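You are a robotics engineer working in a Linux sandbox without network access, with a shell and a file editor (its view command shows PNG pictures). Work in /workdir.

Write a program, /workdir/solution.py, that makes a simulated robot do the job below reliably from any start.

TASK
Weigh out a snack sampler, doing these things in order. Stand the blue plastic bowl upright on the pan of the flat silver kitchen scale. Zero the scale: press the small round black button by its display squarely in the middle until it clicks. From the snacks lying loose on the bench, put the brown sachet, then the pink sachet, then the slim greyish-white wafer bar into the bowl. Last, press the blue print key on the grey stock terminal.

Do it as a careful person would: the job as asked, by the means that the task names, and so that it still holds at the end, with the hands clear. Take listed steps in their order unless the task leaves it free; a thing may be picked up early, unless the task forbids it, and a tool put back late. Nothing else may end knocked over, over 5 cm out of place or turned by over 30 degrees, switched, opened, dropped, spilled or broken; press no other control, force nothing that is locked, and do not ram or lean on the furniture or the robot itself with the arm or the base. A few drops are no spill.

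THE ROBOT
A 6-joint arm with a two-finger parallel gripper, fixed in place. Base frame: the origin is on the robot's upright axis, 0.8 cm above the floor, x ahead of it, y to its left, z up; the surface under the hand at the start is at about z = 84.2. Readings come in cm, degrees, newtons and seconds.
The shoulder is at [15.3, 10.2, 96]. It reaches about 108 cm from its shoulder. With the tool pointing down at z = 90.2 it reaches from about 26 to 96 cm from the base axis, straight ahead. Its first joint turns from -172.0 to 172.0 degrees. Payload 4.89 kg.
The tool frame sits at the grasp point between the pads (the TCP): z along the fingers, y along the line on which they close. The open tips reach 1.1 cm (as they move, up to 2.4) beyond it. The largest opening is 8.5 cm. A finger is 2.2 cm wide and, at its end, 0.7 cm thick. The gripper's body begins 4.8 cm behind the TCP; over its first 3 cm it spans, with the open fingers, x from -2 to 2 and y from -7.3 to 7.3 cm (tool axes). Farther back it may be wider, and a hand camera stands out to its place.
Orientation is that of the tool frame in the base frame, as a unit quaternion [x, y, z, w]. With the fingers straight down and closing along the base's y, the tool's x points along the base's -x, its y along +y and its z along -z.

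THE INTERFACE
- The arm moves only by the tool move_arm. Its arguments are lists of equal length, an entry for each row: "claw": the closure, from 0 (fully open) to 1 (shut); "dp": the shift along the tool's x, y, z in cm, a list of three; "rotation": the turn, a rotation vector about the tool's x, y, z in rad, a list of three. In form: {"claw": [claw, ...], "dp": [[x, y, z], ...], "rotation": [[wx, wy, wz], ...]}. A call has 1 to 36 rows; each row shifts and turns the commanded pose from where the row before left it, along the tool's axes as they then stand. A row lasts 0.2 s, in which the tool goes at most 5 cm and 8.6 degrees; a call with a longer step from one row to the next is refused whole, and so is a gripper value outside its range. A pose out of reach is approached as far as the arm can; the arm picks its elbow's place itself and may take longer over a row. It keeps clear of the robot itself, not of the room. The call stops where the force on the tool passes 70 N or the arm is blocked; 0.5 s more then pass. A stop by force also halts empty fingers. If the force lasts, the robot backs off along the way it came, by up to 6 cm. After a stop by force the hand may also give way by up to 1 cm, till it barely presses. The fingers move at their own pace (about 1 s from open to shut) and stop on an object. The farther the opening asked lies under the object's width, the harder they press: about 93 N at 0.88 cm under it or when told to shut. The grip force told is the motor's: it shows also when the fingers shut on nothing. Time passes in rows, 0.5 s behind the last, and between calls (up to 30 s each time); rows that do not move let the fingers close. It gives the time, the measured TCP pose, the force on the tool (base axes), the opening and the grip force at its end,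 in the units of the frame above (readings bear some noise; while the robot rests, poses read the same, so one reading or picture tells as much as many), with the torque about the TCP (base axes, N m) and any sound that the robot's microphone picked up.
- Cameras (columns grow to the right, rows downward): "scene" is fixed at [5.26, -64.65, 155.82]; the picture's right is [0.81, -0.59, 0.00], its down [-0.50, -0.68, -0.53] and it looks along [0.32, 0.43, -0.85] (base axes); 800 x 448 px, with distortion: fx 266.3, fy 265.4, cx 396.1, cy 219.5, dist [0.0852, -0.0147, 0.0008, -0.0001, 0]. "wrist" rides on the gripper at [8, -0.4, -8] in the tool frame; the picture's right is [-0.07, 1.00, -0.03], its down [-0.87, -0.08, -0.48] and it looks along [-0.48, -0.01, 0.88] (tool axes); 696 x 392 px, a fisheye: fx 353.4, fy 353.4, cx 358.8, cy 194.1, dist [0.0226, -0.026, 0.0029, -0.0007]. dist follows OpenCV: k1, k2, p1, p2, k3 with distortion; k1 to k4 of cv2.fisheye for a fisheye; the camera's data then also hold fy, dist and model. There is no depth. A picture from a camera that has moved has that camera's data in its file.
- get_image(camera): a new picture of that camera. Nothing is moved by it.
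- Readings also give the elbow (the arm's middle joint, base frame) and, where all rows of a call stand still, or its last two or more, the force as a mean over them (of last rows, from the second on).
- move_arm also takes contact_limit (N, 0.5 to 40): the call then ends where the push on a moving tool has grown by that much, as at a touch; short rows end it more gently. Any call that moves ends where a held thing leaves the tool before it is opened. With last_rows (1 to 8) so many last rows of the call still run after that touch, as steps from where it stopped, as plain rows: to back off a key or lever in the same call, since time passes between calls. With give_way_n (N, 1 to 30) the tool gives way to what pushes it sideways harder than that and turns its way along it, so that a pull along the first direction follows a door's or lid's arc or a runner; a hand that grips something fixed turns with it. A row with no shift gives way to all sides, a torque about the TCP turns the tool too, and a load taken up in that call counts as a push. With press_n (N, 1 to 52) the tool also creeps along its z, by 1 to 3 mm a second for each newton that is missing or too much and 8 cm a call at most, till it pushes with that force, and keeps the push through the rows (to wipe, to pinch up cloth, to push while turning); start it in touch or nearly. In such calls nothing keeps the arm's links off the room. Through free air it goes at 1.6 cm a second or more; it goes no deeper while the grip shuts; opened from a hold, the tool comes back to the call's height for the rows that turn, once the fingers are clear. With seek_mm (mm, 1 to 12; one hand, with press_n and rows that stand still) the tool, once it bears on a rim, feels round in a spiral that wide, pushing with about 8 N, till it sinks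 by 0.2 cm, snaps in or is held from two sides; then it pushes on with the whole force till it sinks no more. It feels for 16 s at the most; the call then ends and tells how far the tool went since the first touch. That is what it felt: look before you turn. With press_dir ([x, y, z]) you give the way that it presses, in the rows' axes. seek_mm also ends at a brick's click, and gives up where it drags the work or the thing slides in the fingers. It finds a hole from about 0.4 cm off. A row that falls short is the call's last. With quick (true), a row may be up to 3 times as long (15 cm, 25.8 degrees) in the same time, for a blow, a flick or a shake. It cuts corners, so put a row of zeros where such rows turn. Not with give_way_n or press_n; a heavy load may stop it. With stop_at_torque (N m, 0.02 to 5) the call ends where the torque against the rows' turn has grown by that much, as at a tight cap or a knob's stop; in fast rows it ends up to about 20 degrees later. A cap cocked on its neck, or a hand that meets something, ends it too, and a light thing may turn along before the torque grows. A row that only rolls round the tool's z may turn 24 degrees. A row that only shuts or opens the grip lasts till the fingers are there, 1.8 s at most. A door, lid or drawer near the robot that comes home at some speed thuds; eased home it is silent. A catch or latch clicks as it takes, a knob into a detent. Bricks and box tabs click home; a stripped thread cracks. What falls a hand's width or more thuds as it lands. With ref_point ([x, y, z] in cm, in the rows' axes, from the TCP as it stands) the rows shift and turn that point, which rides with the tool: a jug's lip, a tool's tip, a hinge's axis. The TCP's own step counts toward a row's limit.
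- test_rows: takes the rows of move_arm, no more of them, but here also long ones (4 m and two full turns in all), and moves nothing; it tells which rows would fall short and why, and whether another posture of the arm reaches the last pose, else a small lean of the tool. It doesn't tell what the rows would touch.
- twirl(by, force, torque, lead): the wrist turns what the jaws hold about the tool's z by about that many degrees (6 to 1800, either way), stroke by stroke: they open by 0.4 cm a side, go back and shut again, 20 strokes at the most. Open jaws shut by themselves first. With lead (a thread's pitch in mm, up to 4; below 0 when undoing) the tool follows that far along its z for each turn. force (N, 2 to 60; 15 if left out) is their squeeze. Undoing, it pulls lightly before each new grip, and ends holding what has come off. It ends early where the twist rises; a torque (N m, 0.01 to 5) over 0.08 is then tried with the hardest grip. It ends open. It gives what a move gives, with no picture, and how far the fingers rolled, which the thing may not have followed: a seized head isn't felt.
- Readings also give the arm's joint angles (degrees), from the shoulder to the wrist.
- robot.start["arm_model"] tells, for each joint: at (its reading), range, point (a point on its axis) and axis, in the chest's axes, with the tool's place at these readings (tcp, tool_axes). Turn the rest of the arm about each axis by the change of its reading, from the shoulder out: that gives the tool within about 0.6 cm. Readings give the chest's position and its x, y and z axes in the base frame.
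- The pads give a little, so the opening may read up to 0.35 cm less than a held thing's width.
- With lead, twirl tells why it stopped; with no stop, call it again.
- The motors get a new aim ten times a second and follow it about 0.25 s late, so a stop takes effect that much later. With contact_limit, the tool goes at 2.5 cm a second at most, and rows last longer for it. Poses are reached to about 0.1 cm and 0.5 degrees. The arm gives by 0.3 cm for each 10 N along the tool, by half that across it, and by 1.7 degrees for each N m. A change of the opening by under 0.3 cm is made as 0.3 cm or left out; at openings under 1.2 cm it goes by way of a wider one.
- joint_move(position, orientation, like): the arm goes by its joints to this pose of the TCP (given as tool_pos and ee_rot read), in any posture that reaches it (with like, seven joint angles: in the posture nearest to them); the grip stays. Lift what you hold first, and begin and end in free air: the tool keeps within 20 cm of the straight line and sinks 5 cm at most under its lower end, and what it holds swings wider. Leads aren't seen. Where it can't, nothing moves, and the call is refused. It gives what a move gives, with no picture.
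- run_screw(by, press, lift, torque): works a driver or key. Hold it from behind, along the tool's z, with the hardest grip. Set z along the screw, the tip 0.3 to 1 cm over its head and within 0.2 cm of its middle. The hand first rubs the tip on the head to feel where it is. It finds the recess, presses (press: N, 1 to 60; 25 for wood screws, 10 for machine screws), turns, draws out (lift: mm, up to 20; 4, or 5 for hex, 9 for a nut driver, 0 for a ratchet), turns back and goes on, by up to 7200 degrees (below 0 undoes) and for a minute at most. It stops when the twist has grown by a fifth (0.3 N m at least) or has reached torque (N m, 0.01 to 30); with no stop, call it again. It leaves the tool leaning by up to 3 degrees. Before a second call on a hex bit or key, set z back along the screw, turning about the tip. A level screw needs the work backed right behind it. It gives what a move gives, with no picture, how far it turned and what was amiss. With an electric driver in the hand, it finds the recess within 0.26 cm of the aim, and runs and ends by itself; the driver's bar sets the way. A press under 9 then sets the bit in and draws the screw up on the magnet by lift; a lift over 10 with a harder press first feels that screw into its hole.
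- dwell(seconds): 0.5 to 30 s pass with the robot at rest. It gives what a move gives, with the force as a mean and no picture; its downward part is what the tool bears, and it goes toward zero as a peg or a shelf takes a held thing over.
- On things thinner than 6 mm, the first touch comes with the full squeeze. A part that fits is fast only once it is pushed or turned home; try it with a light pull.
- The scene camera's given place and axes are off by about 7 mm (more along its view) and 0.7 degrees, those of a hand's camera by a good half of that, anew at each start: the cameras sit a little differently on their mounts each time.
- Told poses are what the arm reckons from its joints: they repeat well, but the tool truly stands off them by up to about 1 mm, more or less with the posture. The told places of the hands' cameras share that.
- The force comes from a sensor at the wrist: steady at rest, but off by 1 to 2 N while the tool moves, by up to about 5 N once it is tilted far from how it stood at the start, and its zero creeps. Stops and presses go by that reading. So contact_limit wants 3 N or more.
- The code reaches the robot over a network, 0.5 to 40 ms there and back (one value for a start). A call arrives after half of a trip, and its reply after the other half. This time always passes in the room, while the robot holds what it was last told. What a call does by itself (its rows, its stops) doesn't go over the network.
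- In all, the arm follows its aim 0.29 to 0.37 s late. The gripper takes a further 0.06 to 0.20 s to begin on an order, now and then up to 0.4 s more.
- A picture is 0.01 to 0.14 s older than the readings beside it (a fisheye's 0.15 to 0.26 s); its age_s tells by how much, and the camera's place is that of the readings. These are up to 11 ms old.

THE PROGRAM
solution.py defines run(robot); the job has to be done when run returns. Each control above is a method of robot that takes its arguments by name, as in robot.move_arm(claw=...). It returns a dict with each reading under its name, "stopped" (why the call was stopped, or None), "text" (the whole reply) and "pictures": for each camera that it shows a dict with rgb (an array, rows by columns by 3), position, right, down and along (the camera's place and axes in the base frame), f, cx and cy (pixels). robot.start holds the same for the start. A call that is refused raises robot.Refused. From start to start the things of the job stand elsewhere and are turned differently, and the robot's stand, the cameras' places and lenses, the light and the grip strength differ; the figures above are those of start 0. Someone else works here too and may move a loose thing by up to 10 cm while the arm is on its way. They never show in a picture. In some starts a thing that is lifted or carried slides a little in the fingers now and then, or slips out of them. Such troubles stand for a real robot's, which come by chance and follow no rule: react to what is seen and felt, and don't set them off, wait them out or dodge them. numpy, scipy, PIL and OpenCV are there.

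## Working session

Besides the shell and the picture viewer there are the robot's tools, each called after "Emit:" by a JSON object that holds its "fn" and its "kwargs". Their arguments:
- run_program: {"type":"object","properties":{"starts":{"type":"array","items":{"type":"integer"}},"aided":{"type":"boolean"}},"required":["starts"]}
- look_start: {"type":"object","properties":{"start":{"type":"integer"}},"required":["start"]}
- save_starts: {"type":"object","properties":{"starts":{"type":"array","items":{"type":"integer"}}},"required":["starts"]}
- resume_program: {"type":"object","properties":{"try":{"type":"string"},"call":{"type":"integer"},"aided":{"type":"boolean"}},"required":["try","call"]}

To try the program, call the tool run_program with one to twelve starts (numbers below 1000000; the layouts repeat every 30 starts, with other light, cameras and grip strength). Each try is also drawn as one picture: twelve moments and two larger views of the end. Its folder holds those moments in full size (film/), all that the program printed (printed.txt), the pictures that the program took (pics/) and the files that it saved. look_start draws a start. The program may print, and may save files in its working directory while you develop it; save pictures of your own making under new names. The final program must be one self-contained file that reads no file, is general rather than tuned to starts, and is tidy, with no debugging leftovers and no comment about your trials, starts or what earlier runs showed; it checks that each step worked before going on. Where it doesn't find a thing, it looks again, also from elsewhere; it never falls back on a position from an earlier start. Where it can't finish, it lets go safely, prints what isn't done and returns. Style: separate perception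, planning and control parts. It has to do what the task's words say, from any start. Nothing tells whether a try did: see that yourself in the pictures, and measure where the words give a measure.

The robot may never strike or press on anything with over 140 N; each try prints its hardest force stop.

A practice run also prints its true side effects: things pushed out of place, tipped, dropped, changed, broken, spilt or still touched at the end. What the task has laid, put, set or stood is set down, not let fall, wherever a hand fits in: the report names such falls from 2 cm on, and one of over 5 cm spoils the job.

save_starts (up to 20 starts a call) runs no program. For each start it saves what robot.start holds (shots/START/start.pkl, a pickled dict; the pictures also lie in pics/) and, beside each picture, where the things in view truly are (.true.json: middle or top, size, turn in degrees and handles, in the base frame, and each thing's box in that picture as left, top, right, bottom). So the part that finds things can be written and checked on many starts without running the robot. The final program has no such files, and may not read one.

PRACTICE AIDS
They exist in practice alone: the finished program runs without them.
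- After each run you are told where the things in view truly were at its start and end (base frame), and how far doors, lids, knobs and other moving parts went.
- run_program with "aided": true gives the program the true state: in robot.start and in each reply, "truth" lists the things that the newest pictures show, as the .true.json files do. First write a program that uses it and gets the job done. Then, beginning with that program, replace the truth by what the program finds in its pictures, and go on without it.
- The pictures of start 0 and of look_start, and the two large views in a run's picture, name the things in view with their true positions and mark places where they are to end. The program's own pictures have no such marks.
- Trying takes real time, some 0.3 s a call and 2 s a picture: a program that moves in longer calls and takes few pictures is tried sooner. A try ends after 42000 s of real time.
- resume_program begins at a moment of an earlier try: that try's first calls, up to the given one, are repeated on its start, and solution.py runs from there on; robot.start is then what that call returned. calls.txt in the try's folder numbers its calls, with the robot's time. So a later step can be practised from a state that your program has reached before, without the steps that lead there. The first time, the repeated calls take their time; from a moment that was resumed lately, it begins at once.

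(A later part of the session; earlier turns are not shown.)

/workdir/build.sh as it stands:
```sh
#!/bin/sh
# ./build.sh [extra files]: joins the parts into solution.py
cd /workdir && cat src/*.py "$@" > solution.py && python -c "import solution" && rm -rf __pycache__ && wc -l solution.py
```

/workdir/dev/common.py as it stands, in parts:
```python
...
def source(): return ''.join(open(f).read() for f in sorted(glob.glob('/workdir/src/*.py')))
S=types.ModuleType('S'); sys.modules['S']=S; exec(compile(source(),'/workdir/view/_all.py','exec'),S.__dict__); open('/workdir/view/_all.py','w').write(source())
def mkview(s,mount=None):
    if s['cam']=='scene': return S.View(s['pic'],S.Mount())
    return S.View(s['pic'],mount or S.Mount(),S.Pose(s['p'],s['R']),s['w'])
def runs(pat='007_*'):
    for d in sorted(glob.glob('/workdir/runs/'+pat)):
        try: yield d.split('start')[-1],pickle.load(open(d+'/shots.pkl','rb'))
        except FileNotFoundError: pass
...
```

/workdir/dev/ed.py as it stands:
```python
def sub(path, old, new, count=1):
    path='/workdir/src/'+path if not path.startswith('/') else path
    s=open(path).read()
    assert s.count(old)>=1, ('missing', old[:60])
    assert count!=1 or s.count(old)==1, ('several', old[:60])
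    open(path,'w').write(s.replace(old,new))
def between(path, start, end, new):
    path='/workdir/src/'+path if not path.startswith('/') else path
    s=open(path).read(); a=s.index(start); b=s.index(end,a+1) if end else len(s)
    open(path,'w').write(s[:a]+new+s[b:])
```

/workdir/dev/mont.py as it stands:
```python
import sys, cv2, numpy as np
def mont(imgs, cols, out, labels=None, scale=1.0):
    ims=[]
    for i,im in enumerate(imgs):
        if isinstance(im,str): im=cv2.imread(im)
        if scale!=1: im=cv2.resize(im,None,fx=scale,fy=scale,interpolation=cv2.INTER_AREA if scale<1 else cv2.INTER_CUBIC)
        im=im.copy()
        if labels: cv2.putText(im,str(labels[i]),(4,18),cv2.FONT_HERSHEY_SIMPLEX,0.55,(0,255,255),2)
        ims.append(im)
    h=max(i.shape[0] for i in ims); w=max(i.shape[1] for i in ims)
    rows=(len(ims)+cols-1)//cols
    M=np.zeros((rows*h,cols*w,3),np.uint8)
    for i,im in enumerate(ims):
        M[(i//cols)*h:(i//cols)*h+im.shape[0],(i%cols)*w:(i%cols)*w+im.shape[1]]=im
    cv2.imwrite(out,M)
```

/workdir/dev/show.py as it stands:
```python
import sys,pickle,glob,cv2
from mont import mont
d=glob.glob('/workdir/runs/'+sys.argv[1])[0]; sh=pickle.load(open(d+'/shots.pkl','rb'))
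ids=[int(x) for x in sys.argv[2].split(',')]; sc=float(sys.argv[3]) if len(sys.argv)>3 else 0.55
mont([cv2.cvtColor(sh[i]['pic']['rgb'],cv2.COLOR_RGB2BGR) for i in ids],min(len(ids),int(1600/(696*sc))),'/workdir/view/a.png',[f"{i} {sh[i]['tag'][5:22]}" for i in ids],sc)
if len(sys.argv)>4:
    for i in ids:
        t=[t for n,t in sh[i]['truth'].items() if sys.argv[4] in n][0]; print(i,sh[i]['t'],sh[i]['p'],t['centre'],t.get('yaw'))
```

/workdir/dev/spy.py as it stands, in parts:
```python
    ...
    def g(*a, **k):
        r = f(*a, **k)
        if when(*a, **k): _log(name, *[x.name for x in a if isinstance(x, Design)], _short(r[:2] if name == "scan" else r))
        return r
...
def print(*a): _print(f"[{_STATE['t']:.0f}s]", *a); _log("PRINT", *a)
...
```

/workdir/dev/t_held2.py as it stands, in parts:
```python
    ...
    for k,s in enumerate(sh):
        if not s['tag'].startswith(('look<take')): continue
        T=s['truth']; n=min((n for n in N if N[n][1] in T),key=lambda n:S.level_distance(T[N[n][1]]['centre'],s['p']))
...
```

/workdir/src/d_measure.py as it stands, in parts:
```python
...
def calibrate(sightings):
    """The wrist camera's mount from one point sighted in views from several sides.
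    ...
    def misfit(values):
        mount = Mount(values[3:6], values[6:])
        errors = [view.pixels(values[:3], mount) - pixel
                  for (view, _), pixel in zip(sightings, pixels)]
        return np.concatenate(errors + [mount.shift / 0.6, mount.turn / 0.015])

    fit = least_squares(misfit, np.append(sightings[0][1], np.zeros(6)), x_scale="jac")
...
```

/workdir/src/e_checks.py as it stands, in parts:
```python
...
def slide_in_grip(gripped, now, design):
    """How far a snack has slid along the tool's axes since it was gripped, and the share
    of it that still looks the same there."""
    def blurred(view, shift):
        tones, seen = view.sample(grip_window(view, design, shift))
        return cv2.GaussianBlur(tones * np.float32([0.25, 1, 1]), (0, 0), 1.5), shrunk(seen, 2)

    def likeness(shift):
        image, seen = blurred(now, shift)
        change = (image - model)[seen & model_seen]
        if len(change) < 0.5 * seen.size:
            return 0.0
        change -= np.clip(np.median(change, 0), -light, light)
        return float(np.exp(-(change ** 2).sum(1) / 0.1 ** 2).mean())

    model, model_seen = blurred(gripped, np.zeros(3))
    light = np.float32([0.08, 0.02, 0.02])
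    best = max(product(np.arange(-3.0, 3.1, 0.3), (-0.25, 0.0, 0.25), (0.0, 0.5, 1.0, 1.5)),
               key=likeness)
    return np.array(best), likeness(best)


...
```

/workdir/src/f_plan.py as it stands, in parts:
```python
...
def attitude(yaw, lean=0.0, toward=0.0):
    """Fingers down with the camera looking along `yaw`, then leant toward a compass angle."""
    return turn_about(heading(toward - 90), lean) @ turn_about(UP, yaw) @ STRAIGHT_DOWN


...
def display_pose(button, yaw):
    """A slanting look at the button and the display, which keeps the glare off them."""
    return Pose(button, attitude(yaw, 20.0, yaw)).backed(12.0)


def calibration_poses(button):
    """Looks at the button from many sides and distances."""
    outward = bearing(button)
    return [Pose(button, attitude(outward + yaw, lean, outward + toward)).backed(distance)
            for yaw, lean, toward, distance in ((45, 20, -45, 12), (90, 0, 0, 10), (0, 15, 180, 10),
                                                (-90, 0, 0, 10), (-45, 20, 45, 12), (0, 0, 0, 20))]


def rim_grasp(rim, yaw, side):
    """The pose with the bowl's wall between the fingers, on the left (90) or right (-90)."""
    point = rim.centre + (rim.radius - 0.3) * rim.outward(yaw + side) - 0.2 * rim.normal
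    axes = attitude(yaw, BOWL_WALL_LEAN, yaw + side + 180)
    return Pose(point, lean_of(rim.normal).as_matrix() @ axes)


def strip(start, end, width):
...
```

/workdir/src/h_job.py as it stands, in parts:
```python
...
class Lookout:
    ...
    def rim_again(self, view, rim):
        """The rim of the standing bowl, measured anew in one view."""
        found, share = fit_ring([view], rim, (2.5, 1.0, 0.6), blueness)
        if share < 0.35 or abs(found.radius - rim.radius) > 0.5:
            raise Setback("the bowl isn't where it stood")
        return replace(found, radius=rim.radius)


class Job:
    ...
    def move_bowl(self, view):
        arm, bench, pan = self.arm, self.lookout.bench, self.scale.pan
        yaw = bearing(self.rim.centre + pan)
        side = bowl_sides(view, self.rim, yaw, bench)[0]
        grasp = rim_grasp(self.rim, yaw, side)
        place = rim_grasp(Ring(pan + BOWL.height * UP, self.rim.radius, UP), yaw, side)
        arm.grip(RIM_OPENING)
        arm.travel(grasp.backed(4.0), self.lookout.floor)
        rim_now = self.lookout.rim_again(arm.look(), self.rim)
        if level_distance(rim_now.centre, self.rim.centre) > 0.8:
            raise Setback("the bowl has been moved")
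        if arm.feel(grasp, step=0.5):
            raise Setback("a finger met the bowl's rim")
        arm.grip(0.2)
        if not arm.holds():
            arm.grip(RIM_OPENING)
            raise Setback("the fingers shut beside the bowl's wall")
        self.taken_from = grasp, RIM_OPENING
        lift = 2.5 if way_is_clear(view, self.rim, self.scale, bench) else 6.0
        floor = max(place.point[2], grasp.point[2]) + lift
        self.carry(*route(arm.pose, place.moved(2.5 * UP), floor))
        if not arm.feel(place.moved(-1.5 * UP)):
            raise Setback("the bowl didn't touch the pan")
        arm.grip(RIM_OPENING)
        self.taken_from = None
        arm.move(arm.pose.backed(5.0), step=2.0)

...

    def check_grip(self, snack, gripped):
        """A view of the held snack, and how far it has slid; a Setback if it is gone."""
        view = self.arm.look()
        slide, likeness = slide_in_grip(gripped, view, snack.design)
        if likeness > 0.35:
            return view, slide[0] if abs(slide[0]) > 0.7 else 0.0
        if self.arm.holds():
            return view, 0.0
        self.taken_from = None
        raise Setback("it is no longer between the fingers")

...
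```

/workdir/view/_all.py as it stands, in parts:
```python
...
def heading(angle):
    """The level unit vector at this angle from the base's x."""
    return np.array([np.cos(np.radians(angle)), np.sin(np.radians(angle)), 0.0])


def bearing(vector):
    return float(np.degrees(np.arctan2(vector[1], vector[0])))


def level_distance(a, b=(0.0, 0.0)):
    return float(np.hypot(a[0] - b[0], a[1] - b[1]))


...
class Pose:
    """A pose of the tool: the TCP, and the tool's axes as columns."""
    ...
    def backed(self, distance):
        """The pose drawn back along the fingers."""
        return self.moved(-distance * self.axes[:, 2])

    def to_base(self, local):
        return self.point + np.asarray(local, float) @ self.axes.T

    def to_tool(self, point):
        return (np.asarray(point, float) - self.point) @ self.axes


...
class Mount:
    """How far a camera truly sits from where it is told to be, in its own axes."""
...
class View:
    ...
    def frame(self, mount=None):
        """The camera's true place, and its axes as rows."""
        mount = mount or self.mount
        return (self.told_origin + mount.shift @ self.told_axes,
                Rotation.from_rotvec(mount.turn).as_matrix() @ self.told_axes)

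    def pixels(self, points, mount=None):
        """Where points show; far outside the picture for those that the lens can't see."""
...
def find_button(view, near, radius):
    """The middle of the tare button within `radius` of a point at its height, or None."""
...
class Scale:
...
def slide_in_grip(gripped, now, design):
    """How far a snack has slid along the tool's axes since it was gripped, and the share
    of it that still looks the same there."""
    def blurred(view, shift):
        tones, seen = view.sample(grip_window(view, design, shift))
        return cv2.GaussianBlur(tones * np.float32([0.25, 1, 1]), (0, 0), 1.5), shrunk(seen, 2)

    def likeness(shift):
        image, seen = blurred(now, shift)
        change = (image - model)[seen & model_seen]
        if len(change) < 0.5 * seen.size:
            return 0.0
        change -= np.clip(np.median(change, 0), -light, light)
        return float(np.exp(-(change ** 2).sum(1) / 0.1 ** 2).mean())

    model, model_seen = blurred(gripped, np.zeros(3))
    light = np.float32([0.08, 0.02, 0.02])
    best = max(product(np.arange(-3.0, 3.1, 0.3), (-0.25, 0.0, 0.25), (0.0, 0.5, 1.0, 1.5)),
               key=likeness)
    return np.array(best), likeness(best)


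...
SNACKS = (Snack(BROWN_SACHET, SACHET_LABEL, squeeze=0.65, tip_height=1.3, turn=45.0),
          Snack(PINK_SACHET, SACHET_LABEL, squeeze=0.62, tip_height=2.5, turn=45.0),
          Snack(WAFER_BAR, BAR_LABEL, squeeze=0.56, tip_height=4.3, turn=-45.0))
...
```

```bash
cd /workdir; grep -E "fit_ring|PRINT|bowl_sides" runs/026_start129/log.txt | head -9 | cut -c1-150; for d in runs/026_* runs/025_*; do echo -n "${d##*start}: "; grep -A2 bowl_sides $d/log.txt | grep fit_ring | sed 's/.*r\([0-9.]*\) t.*, /r\1 /' | tr '\n' ' '; echo; done; cd dev; python - <<'E'
from common import *
ims=[];lab=[]
for i,sh in runs('026_start1[24][0295]'):
    k=[k for k,s in enumerate(sh) if s['tag'].startswith('look<move_bowl')][0]
    ims.append(cv2.cvtColor(sh[k]['pic']['rgb'],cv2.COLOR_RGB2BGR)); lab.append(f'{i} {k}')
mont(ims,3,'/workdir/view/a.png',lab,0.7)
E
```

```text
  41.7 #12  fit_ring (R[ 43.58 -21.7   90.97] r7.76 t0.7, 1.000)
  41.7 #12  bowl_sides (90, -90)
  47.0 #13  fit_ring (R[ 43.45 -22.45  90.97] r8.45 t0.0, 0.644)
  47.0 #13  PRINT Setback while trying to stand the bowl on the scale: the bowl isn't where it stood
  55.1 #15  fit_ring (R[ 43.58 -21.73  90.87] r7.78 t0.9, 1.000)
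  55.1 #15  bowl_sides (90, -90)
  60.4 #16  fit_ring (R[ 43.44 -22.62  90.87] r8.56 t0.0, 0.622)
  60.4 #16  PRINT Setback while trying to stand the bowl on the scale: the bowl isn't where it stood
  68.6 #18  fit_ring (R[ 43.56 -21.73  90.96] r7.76 t0.8, 1.000)
120: r7.51 0.611) 
121: r7.48 0.611) 
122: r7.05 0.667) 
123: r7.58 0.633) 
124: r7.42 0.633) 
125: r7.62 0.578) 
126: r7.11 0.611) 
127: r7.58 0.656) 
129: r8.45 0.644) r8.56 0.622) r8.48 0.622) r8.53 0.633) r8.45 0.622) 
130: r7.47 0.611) 
145: r7.38 0.000) r7.39 0.622) 
146: r7.52 0.644) 
114: r7.88 0.589) 
12: r7.35 0.000) r7.29 0.600) 
24: r7.40 0.622) 
38: r7.40 0.667) 
```

View /workdir/view/a.png

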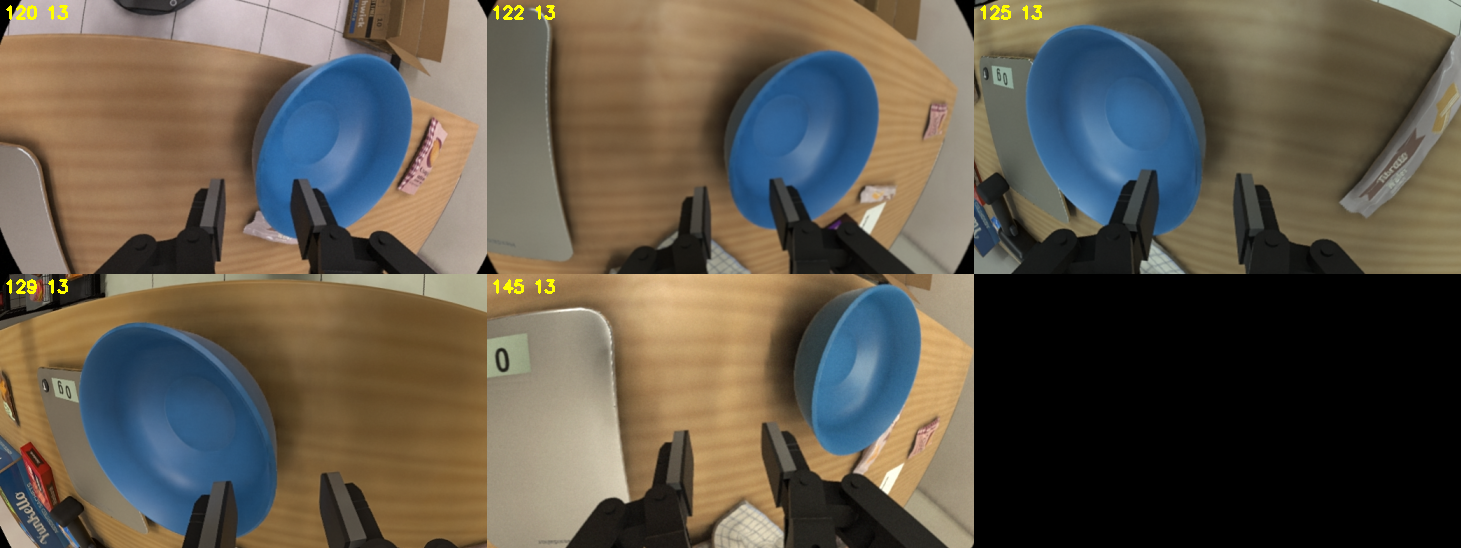

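```bash
cd /workdir/dev; python - <<'E'
from common import *
for i,sh in runs('025_*'):
    T=sh[-1]['truth']; w=[s for s in sh if s['cam']=='wrist'][0]['pic']
    print(i,T['plastic bowl']['size'],T['print key']['size'],w['f'],w['cx'],w['cy'],w['dist'])
for i,sh in runs('026_*'):
    w=[s for s in sh if s['cam']=='wrist'][0]['pic']; print(i,w['f'],w['cx'],w['cy'],w['dist'],w['rgb'].shape)
E
for d in ../runs/026_* ../runs/025_*; do echo -n "${d##*start}: "; grep -m1 calibrate $d/log.txt | cut -c22-120 | tr '\n' ' '; grep -m1 fit_ring $d/log.txt | cut -c22-70; done
```

```text
120:  (M[-0.3   0.11  0.02][ 0.12 -0.   -0.11], [ 28.86 -38.2   86.01], 0.332) (R[48.7  -7.36 90.1 ] r7.45 t0.4, 1.000)
121:  (M[0.01 0.08 0.08][ 0.19 -0.34 -0.17], [ 31.25 -33.17  86.27], 0.376) (R[ 54.11 -11.4   90.35] r7.41 t0.1, 1.000)
122:  (M[-0.08 -0.41 -0.19][-0.62  0.06 -0.04], [ 24.63 -34.04  87.42], 0.259) (R[ 52.66 -15.7   91.46] r7.25 t0.5, 1.000)
123:  (M[-0.02 -0.36  0.25][0.22 0.08 0.05], [ 26.59 -36.4   86.21], 0.350) (R[ 45.13 -17.58  90.18] r7.44 t0.5, 1.000)
124:  (M[-0.46  0.14  0.07][ 0.21  0.08 -0.15], [ 27.49 -33.7   86.42], 0.437) (R[54.34 -5.98 90.5 ] r7.39 t0.2, 1.000)
125:  (M[-0.19 -0.29  0.2 ][ 0.36 -0.08 -0.21], [ 24.84 -39.28  86.43], 0.317) (R[ 42.89 -21.37  90.43] r7.46 t0.3, 1.000)
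126:  (M[-0.08 -0.08 -0.19][-0.37 -0.09 -0.09], [ 29.5  -38.79  87.36], 0.474) (R[ 46.23 -20.1   91.41] r7.23 t0.4, 1.000)
127:  (M[-0.27 -0.52 -0.01][-0.31 -0.13 -0.07], [ 26.5  -42.89  85.85], 0.464) (R[ 53.62 -24.02  89.93] r7.44 t0.3, 1.000)
129:  (M[-0.26 -0.69  1.06][ 0.9  -0.02  0.12], [ 27.01 -38.11  86.51], 0.997) (R[ 43.58 -21.7   90.97] r7.76 t0.7, 1.000)
130:  (M[-0.42  0.2   0.  ][ 0.07  0.01 -0.12], [ 28.14 -40.47  87.86], 0.420) (R[ 53.22 -16.73  91.99] r7.45 t0.3, 1.000)
145:  (M[ 0.15 -0.16 -0.13][-0.3  -0.03  0.03], [ 29.39 -31.45  87.62], 0.280) (R[ 47.53 -11.6   91.73] r7.38 t0.2, 1.000)
146:  (M[ 0.11 -0.44 -0.02][-0.21  0.08  0.08], [ 26.84 -43.43  87.65], 0.266) (R[ 53.44 -21.77  91.63] r7.49 t0.5, 1.000)
114:  (M[0.14 0.09 0.16][0.43 0.01 0.04], [ 21.41 -38.94  87.67], 0.294) (R[ 43.17 -21.23  91.59] r7.57 t0.8, 1.000)
12:  (M[-0.   -0.29 -0.06][-0.35 -0.12 -0.07], [ 27.08 -36.43  86.76], 0.342) (R[ 51.65 -22.14  90.77] r7.35 t0.1, 1.000)
24:  (M[ 0.09  0.04 -0.15][-0.26 -0.12 -0.08], [ 21.46 -38.87  87.64], 0.329) (R[ 43.16 -21.2   91.68] r7.39 t0.2, 1.000)
38:  (M[ 0.24 -0.39  0.11][-0.22  0.23  0.09], [ 22.34 -38.44  85.94], 0.349) (R[ 47.1  -19.61  89.93] r7.39 t0.4, 1.000)Traceback (most recent call last):
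  File "<stdin>", line 4, in <module>
KeyError: 'size'
```

```bash
cd /workdir/dev; python - <<'E'
from common import *
for i,sh in runs('025_*'):
    T=sh[-1]['truth']; w=[s for s in sh if s['cam']=='wrist'][0]['pic']
    print(i,{k:v for k,v in T['plastic bowl'].items() if k not in ('name','centre','box')},w['f'],w['cx'],w['cy'],w['dist'])
for i,sh in runs('026_*'):
    w=[s for s in sh if s['cam']=='wrist'][0]; p=w['pic']; P=S.Pose(w['p'],w['R'])
    print(i,p['f'],p['cx'],p['cy'],p['dist'],p['rgb'].shape,P.to_tool(p['position']),np.array(p['along'])@P.axes)
E
```

```text
114 {'size': [15.0, 14.6, 6.1], 'yaw': 149.0, 'tilt': 0, 'foot_top_z': [87.6, 93.7]} 356.3 353.5 196.6 [-0.03 -0.01  0.   -0.  ]
12 {'size': [15.0, 14.6, 6.1], 'yaw': 33.0, 'tilt': 0, 'foot_top_z': [86.7, 92.8]} 366.2 354.4 198.4 [-0.01 -0.01  0.   -0.  ]
24 {'size': [15.0, 14.6, 6.1], 'yaw': 142.0, 'tilt': 0, 'foot_top_z': [87.6, 93.7]} 352.5 349.4 189.6 [-0.01 -0.02  0.   -0.  ]
38 {'size': [15.0, 14.6, 6.1], 'yaw': 85.0, 'tilt': 0, 'foot_top_z': [85.8, 92.0]} 379.5 334.1 198.0 [-0.01 -0.01  0.   -0.  ]
120 331.6 355.7 194.0 [ 0.02 -0.01  0.   -0.  ] (392, 696, 3) [ 7.54 -0.45 -7.8 ] [-0.38  0.02  0.93]
121 372.4 348.3 196.7 [-0.02 -0.02  0.   -0.  ] (392, 696, 3) [ 7.35 -0.1  -7.75] [-0.4  -0.03  0.92]
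122 341.9 340.8 194.6 [ 0.01 -0.01 -0.    0.  ] (392, 696, 3) [ 8.13 -0.48 -8.05] [-0.44  0.01  0.9 ]
123 353.3 358.3 192.4 [-0.02  0.01  0.   -0.  ] (392, 696, 3) [ 7.92 -0.22 -8.3 ] [-0.41  0.06  0.91]
124 348.8 364.7 195.3 [-0.01 -0.02  0.01 -0.  ] (392, 696, 3) [ 8.06  0.62 -8.01] [-0.47 -0.05  0.88]
125 385.8 352.7 192.4 [-0.03 -0.01  0.    0.  ] (392, 696, 3) [ 7.84  0.49 -8.26] [-0.44  0.06  0.89]
126 360.8 363.5 194.9 [-0.01 -0.02  0.   -0.  ] (392, 696, 3) [ 7.54 -0.1  -8.18] [-0.39 -0.03  0.92]
127 354.7 327.5 201.0 [-0.01 -0.01  0.   -0.  ] (392, 696, 3) [ 7.77 -0.23 -7.83] [-0.51 -0.01  0.86]
129 366.4 368.9 191.7 [-0.02  0.    0.   -0.  ] (392, 696, 3) [ 7.76  0.23 -8.09] [-0.38 -0.04  0.93]
130 351.3 366.3 204.3 [ 0.04 -0.02  0.   -0.  ] (392, 696, 3) [ 7.9  -0.08 -8.27] [-0.37 -0.05  0.93]
145 369.7 340.8 184.2 [-0.01 -0.01  0.01 -0.  ] (392, 696, 3) [ 7.71 -0.45 -7.96] [-0.49  0.03  0.87]
146 356.5 364.2 204.8 [-0.01 -0.    0.   -0.  ] (392, 696, 3) [ 7.8  0.5 -7.7] [-0.47 -0.06  0.88]
```

```bash
cd /workdir/dev; cat > t_lens.py <<'E'
from common import *
from scipy.optimize import least_squares
import copy
allS={}
for pat in ('026_*','025_*'):
  for i,sh in runs(pat):
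    M=S.Mount(*sh[-1]['mount'])
    log=open(glob.glob(f'/workdir/runs/{pat[:3]}_start{i}/log.txt')[0]).read()
    b=np.array([float(x) for x in log.split('calibrate')[1].split(', [')[1].split(']')[0].split()])
    sg=[]
    for s in sh:
        if s['cam']!='wrist': continue
        v=mkview(s,M); px=v.pixels(b)
        if not(10<px[0]<686 and 10<px[1]<382) or np.linalg.norm(v.frame()[0]-b)>48: continue
        p=S.find_button(v,b,2.5)
        if p is not None:
            v.tone=None; v.free=None; sg.append((v,v.pixels(p),s['tag']))
    allS[i]=(b,sg)
    def mis(x,n):
        x=np.append(x,np.zeros(13))[:13]; m=S.Mount(x[3:6],x[6:9]); e=[]
        for v,px,_ in sg:
            u=copy.copy(v); u.focal=v.focal*(1+x[9]); u.middle=v.middle+x[10:12]; u.dist=v.dist+[x[12],0,0,0,0]
            e.append(u.pixels(x[:3],m)-px)
        return np.concatenate(e+[m.shift/1.5,m.turn/0.03,[x[9]/.1],x[10:12]/15,[x[12]/.05]])
    o=[]
    for n in (9,10,13):
        f=least_squares(mis,np.append(b,np.zeros(n-3)),args=(n,),x_scale='jac',loss='soft_l1')
        o.append(f"rms {np.sqrt(np.mean(f.fun[:-10]**2)):.2f} z{f.x[5]:.2f} {np.round(f.x[9:]*[100,1,1,1][:n-9],2)}")
    print(i,len(sg),' | '.join(o))
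E
python t_lens.py
```

```text
120 18 rms 0.18 z0.00 [] | rms 0.18 z-0.10 [0.43] | rms 0.18 z-0.08 [ 0.51 -0.97 -0.12 -0.  ]
121 16 rms 0.18 z0.15 [] | rms 0.18 z0.18 [-0.16] | rms 0.17 z0.20 [-0.03 -1.87 -0.88 -0.01]
122 18 rms 0.17 z-1.02 [] | rms 0.17 z-0.90 [-0.49] | rms 0.17 z-0.91 [-0.49 -0.54  0.58  0.  ]
123 18 rms 0.13 z0.19 [] | rms 0.13 z0.21 [-0.05] | rms 0.13 z0.21 [ 0.1   1.55 -1.15 -0.  ]
124 13 rms 0.13 z0.02 [] | rms 0.13 z-0.04 [0.26] | rms 0.13 z0.00 [ 0.05  0.   -1.55  0.  ]
125 15 rms 0.15 z0.31 [] | rms 0.14 z0.37 [-0.2] | rms 0.14 z0.36 [-0.11  0.58 -0.61 -0.  ]
126 19 rms 0.20 z-1.02 [] | rms 0.19 z-0.86 [-0.57] | rms 0.19 z-0.81 [-0.78 -1.02 -0.74  0.  ]
127 13 rms 0.24 z0.09 [] | rms 0.24 z0.21 [-0.58] | rms 0.24 z0.19 [-0.48 -1.41  1.31 -0.  ]
129 17 rms 0.26 z2.33 [] | rms 0.25 z2.42 [-0.33] | rms 0.24 z2.45 [-0.26 -1.11 -2.   -0.  ]
130 17 rms 0.16 z-0.03 [] | rms 0.16 z-0.09 [0.27] | rms 0.16 z-0.08 [ 0.16 -1.11 -0.84  0.  ]
145 14 rms 0.19 z-0.27 [] | rms 0.19 z-0.31 [0.16] | rms 0.16 z-0.29 [-0.19 -0.7  -1.37  0.01]
146 15 rms 0.17 z-0.10 [] | rms 0.16 z-0.20 [0.38] | rms 0.15 z-0.16 [ 0.1   2.61 -0.07  0.  ]
114 15 rms 0.15 z0.47 [] | rms 0.14 z0.54 [-0.25] | rms 0.13 z0.48 [-0.21  0.85 -0.49  0.01]
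12 21 rms 0.16 z-0.53 [] | rms 0.14 z-0.39 [-0.45] | rms 0.14 z-0.41 [-0.33 -1.02 -0.56 -0.  ]
24 17 rms 0.16 z-0.47 [] | rms 0.16 z-0.42 [-0.23] | rms 0.16 z-0.41 [-0.3  -0.35  1.5   0.  ]
38 16 rms 0.24 z-0.17 [] | rms 0.23 z-0.07 [-0.32] | rms 0.23 z-0.07 [-0.31  1.23 -1.   -0.  ]
```

```bash
cd /workdir/dev && cat > /tmp/ed1.py <<'E'
from ed import *
between('f_plan.py','def calibration_poses','def rim_grasp','''def calibration_poses(button):
    """Looks at the button from many sides; the looks past it show how far off the lens is."""
    outward = bearing(button)

    def look(yaw, distance, lean=0.0, toward=0.0, past=0.0):
        return Pose(button + past * heading(outward + toward),
                    attitude(outward + yaw, lean, outward + toward)).backed(distance)

    return [look(45, 12.0, lean=20, toward=-45), look(90, 10.0, past=8.0),
            look(0, 10.0, lean=15, toward=180), look(-90, 10.0, past=8.0),
            look(-45, 12.0, lean=20, toward=45), look(0, 12.0, toward=-90, past=9.0),
            look(0, 22.0, toward=90, past=12.0)]


''')
sub('d_measure.py','''        return np.concatenate(errors + [mount.shift / 0.6, mount.turn / 0.015])
''','''        return np.concatenate(errors + [mount.shift * (0.6, 0.6, 0.2), mount.turn * 25.0])
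''')
sub('h_job.py','abs(found.radius - rim.radius) > 0.5','abs(found.radius - rim.radius) > 1.0')
sub('h_job.py','level_distance(rim_now.centre, self.rim.centre) > 0.8','level_distance(rim_now.centre, self.rim.centre) > 1.1')
E
PYTHONPATH=. python /tmp/ed1.py; cat > t_cal.py <<'E'
from common import *
import copy
rng=np.random.default_rng(0)
i,sh=next(runs('026_start129')); s=sh[5]; v0=mkview(s); P0=v0.tool
cam=P0.to_tool(v0.told_origin); ax=v0.told_axes@P0.axes
b=np.array([27,-38,86.5]); res=[]
for t in range(60):
    M=S.Mount(rng.normal(0,1,3)*[.4,.4,1.2],rng.normal(0,.007,3)); sg=[]; g=b+rng.normal(0,1,3)*[.5,.5,1.5]
    fe=rng.normal(0,.004); ce=rng.normal(0,1.3,2)
    for P in [S.display_pose(g,S.bearing(g))]+S.calibration_poses(g):
        v=copy.copy(v0); v.mount=S.Mount(); v.told_origin=P.to_base(cam); v.told_axes=ax@P.axes.T
        u=copy.copy(v); u.focal=v.focal*(1+fe); u.middle=v.middle+ce
        px=u.pixels(b+rng.normal(0,.01,3),M)+rng.normal(0,.15,2)
        if t==0: print(px.round(),v0.free[int(px[1]),int(px[0])],P.point)
        from scipy.optimize import least_squares
        p=least_squares(lambda x:v.pixels([*x,g[2]])-px,b[:2]).x
        sg.append((v,np.array([*p,g[2]])))
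    m,p,miss=S.calibrate(sg); res.append(np.r_[m.shift-M.shift,np.degrees(m.turn-M.turn),p-b,miss])
print(np.sqrt(np.mean(np.square(res),0)))
E
python t_cal.py; awk '/scan wafer/{f=1} f' ../runs/026_start127/log.txt | cut -c1-170 | sed -n '6,21p';  awk '/scan wafer/{f=1} f' ../runs/026_start121/log.txt | grep -v "scan wafer\|grip<" | cut -c1-170 | sed -n '3,32p'
```

```text
[362. 198.] 1 [ 25.22 -34.22  96.72]
[359. 181.] 1 [ 28.27 -33.47  96.72]
[531. 178.] 1 [ 32.4  -43.97  95.44]
[360. 202.] 1 [ 29.19 -39.61  95.1 ]
[230. 232.] 1 [ 32.4  -43.97  95.44]
[374. 202.] 1 [ 23.59 -36.91  96.72]
[520. 179.] 1 [ 20.41 -42.87  97.44]
[225. 160.] 1 [ 37.31 -30.41 107.44]
[0.04 0.05 0.09 0.3  0.24 0.07 0.01 0.01 0.02 0.34]
 196.1 #33  feel<take<put_in_bowl [64.53 -2.23 86.14] F [0.0, -0.7, 0.2] w 4.84 0.0  stopped in row 19: the force on the tool 
 204.1 #33  pinch<take<put_in_bowl [64.51 -2.21 86.42] F [0.1, -0.1, -0.6] w 1.52 1.0   
 206.6 #34  move<carry<lay_in_bowl<put_in_bowl [64.55 -2.2  89.44] F [0.9, -0.3, -0.9] w 1.52 0.5   
 207.8 #34  move<carry<lay_in_bowl<put_in_bowl [64.58 -2.22 97.81] F [0.1, 0.0, -1.0] w 1.52 0.7   
 208.9 #35  slide_in_grip wafer bar ([-0.    0.25  0.5 ], 0.856)
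 213.8 #35  move<carry<lay_in_bowl<put_in_bowl [ 37.52 -46.21  97.99] F [0.3, 0.0, -0.9] w 1.52 0.5   
 214.8 #36  slide_in_grip wafer bar ([-2.4   0.25  1.5 ], 0.683)
 214.8 #36  fit_ring (R[ 37.69 -46.17  91.79] r7.49 t0.0, 0.656)
 216.1 #36  move<carry<lay_in_bowl<put_in_bowl [ 38.01 -43.8   95.85] F [-0.1, -0.6, -0.7] w 1.52 0.3   
 218.5 #36  feel<lay_in_bowl<put_in_bowl [ 37.86 -43.79  92.39] F [0.2, -0.1, -0.2] w 1.52 0.6   
 219.8 #36  grip<lay_in_bowl<put_in_bowl [ 37.86 -43.78  92.38] F [0.2, -0.3, -0.2] w 3.12 0.0   
 225.4 #36  grip<look_into_bowl<lies_in_bowl<put_in_bowl [ 37.7  -46.24 103.75] F [0.3, 0.0, -0.5] w 8.52 0.0   
 226.4 #37  fit_ring (R[ 37.87 -46.1   91.79] r7.47 t0.0, 0.933)
 226.4 #37  added_areas (20.947, 3.938)
 231.6 #38  scan print key (S4[ 74.8  -54.65  88.53] a40 s0.72 z1.00, S4[ 79.   -57.45  88.53] a70 s0.15 z1.00)
 231.6 #38  refine S4[ 74.84 -54.99  88.53] a43 s0.72 z1.01
 237.1 #43  feel<take<put_in_bowl [58.94  2.45 86.47] F [0.1, -0.4, 0.5] w 4.84 0.1  stopped in row 20: the force on the tool 
 241.1 #43  pinch<take<put_in_bowl [58.9   2.46 86.75] F [0.5, -0.3, -0.7] w 1.6 0.1  stopped in row 10: the held thing left t 
 242.0 #43  pinch<take<put_in_bowl [58.9   2.46 86.75] F [0.3, -0.3, -1.0] w 1.6 0.1   
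 244.5 #44  move<carry<lay_in_bowl<put_in_bowl [58.92  2.47 89.76] F [0.4, -0.7, -1.3] w 1.6 0.1   
 245.8 #44  move<carry<lay_in_bowl<put_in_bowl [58.87  2.47 98.22] F [0.2, -0.7, -0.7] w 1.6 0.0   
 246.8 #45  slide_in_grip wafer bar ([1.5  0.25 1.5 ], 0.586)
 250.7 #45  move<carry<lay_in_bowl<put_in_bowl [ 42.5  -37.22  98.17] F [0.3, 0.1, -0.9] w 1.6 0.2   
 251.7 #46  slide_in_grip wafer bar ([-1.2   0.25  0.  ], 0.036)
 256.9 #46  holds False 0.0
 256.9 #46  PRINT Setback while trying to put the wafer bar into the bowl: it is no longer between the fingers
 262.6 #47  fit_ring (R[ 42.56 -37.16  92.21] r7.43 t0.0, 1.000)
 262.6 #47  added_areas (0.000, 0.000)
 273.0 #51  refine S3[58.67  2.85 85.4 ] a294 s0.50 z1.06
 277.4 #52  refine S3[58.74  2.85 85.4 ] a293 s0.53 z1.04
 284.8 #52  feel<take<put_in_bowl [58.77  2.83 86.47] F [0.1, 0.1, 0.0] w 4.8 0.1  stopped in row 20: the force on the tool 
 293.0 #52  pinch<take<put_in_bowl [58.75  2.83 86.76] F [0.4, -0.5, -0.6] w 1.24 0.8   
 295.6 #53  move<carry<lay_in_bowl<put_in_bowl [58.73  2.82 89.81] F [1.2, -0.5, -1.1] w 1.24 0.5   
 296.9 #53  move<carry<lay_in_bowl<put_in_bowl [58.7   2.84 98.22] F [0.2, -0.4, -1.4] w 1.24 0.1   
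 297.9 #54  slide_in_grip wafer bar ([-0.3  0.   1. ], 0.961)
 301.7 #54  move<carry<lay_in_bowl<put_in_bowl [ 42.63 -37.25  98.23] F [0.9, -0.5, -1.2] w 1.24 0.1   
 302.7 #55  slide_in_grip wafer bar ([-0.3  0.   1. ], 0.870)
 302.7 #55  fit_ring (R[ 42.6  -37.15  92.21] r7.45 t0.0, 0.600)
 303.7 #55  move<carry<lay_in_bowl<put_in_bowl [ 42.56 -37.12  96.24] F [0.6, -0.3, -0.9] w 1.24 1.0   
 306.2 #55  feel<lay_in_bowl<put_in_bowl [ 42.57 -37.22  92.81] F [0.5, -0.5, -0.4] w 1.24 0.7   
 314.1 #56  fit_ring (R[ 42.5  -37.14  92.21] r7.43 t0.0, 0.933)
 314.1 #56  added_areas (31.455, 0.000)
 322.1 #57  scan print key (S4[ 80.05 -43.85  88.95] a50 s0.73 z1.00, S4[ 77.25 -39.65  88.95] a20 s0.17 z1.00)
 322.1 #57  refine S4[ 79.97 -43.56  88.95] a48 s0.73 z1.01
 325.0 #58  scan print key (S4[ 79.97 -43.56  88.95] a50 s0.63 z1.00)
 325.0 #58  refine S4[ 80.07 -43.52  88.95] a48 s0.63 z1.01
```

```bash
cd /workdir/dev && python show.py 026_start127 34,35,36,37 0.57; cat > t_slide.py <<'E'
from common import *
src=source().replace("    return np.array(best), likeness(best)","    return np.array([max(likeness((x,y,z)) for y in (-.25,0,.25) for z in (0,.5,1,1.5)) for x in np.arange(-3,3.1,0.6)])")
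T=types.ModuleType('T'); sys.modules['T']=T; exec(src,T.__dict__)
out=[]
for pat in ('026_*',):
  for i,sh in runs(pat):
    V=lambda k: mkview(sh[k],S.Mount(*sh[k]['mount']))
    for k,s in enumerate(sh):
        if s['tag'].startswith('look<take') and s['w']<2 and 'check_grip' in sh[k+2]['tag']:
            print(i,k,(100*T.slide_in_grip(V(k),V(k+2),S.WAFER_BAR)).astype(int))
E
python t_slide.py
```

```text
120 34 [ 0 65 66 71 76 80 74 60 46 39 39]
121 44 [0 2 3 3 3 1 0 0 0 0 0]
121 53 [ 0  0 68 74 85 86 64 48 42 39  0]
122 34 [ 0 48 55 67 70 70 58 45 37 27 24]
123 34 [ 0 49 70 77 77 72 61 47 35 26 19]
124 36 [ 0 57 59 67 71 66 54 40 30 28 25]
125 34 [ 0 51 71 82 77 76 66 49 45 35  0]
126 34 [ 0 76 73 75 80 83 68 55 44 38 34]
127 34 [ 0 68 67 66 66 66 60 45 34 35 32]
130 34 [ 0 59 60 60 67 71 67 53 44 42 33]
145 37 [ 0 59 59 68 82 84 77 63 52  0  0]
146 34 [ 0 42 57 75 80 76 65 49 37 29 21]
```

View /workdir/view/a.png

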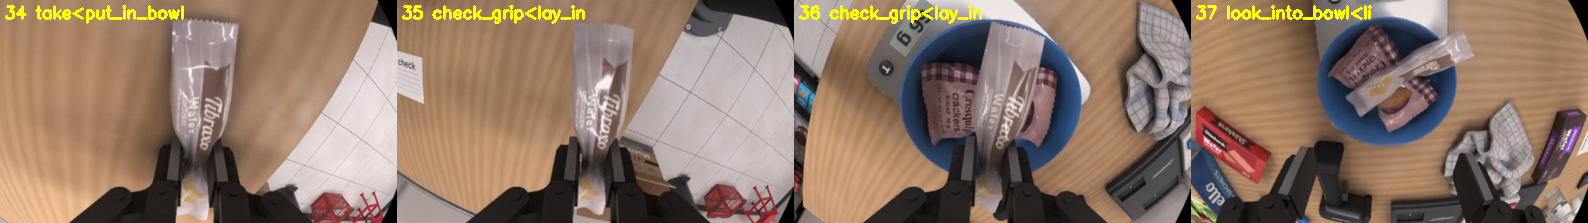

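```bash
cd /workdir/dev && cat > /tmp/ed1.py <<'E'
from ed import *
sub('e_checks.py','''    of it that still looks the same there."""
''','''    of it that still looks the same there.

    A plain wrapper matches all along itself, so the match nearest to its end is taken."""
''')
sub('e_checks.py','key=likeness)','key=lambda shift: likeness(shift) * np.exp(0.11 * shift[0]))')
E
PYTHONPATH=. python /tmp/ed1.py; cat > t_slide.py <<'E'
from common import *
res={}
for pat in ('016_*','025_*','026_*',):
  for i,sh in runs(pat):
    V=lambda k: mkview(sh[k],S.Mount(*sh[k]['mount'])); n=0
    for k,s in enumerate(sh):
        if s['tag'].startswith('look<take') and 'check_grip' in sh[k+2]['tag']:
            d=S.SNACKS[min(n,2)].design; n+=1
            sl,li=S.slide_in_grip(V(k),V(k+2),d); res.setdefault(d.name,[]).append(f'{sl[0]:.1f}/{li*100:.0f}')
for n,v in res.items(): print(n,*v)
E
python t_slide.py
```

```text
brown sachet -0.3/41 -0.0/42 -0.0/66 -0.0/56 -0.0/46 -0.0/34 -0.0/37 -0.0/45 -0.3/26 -0.0/44 -0.3/33 -0.0/43 -0.0/71 -0.0/80 -0.0/35 -0.0/50 -0.0/82 -0.0/71 -0.0/70 -0.0/82 -0.0/39 -0.0/59 -0.0/64
pink sachet -0.0/63 0.3/77 -0.0/63 0.3/53 0.3/77 -0.0/59 -0.0/79 -0.0/68 -0.0/83 -0.0/67 -0.0/81 -0.0/70 -0.0/70 0.3/81 0.6/73 0.3/81 -0.0/71 -0.0/67 -0.0/81 0.3/79 -0.3/82 0.3/75 -0.0/87
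wafer bar -0.3/74 -0.3/65 -0.0/77 -0.3/83 0.3/87 0.3/82 -0.0/76 -0.3/82 -0.0/77 0.3/90 0.3/82 0.3/88 0.3/78 -1.2/4 -0.0/87 0.3/68 -0.3/76 -0.3/70 -0.0/77 -0.0/84 -0.0/67 0.3/71 0.3/83 -0.3/82
```

```bash
cd /workdir && ./build.sh dev/spy.py && cat > dev/digest.sh <<'E'
#!/bin/sh
# digest of the traces of one run
for d in /workdir/runs/$1_*; do echo -n "${d##*start}: "; grep -m1 calibrate $d/log.txt | sed 's/.*(M//; s/\]\[.*, / miss /' | tr '\n' ' '
grep fit_ring $d/log.txt | sed 's/.* r\([0-9.]*\) t.*/\1/' | head -4 | tr '\n' ' '; grep reading_width $d/log.txt | awk '{printf "zero %s ", $NF}'
grep added_areas $d/log.txt | sed 's/.*added_areas (\([0-9]*\)[.0-9]*, \([0-9]*\).*/\1:\2/' | tr '\n' ' '; echo "stops $(grep -c 'held thing' $d/log.txt)"; done
E
chmod +x dev/digest.sh
```

```text
1415 solution.py
```

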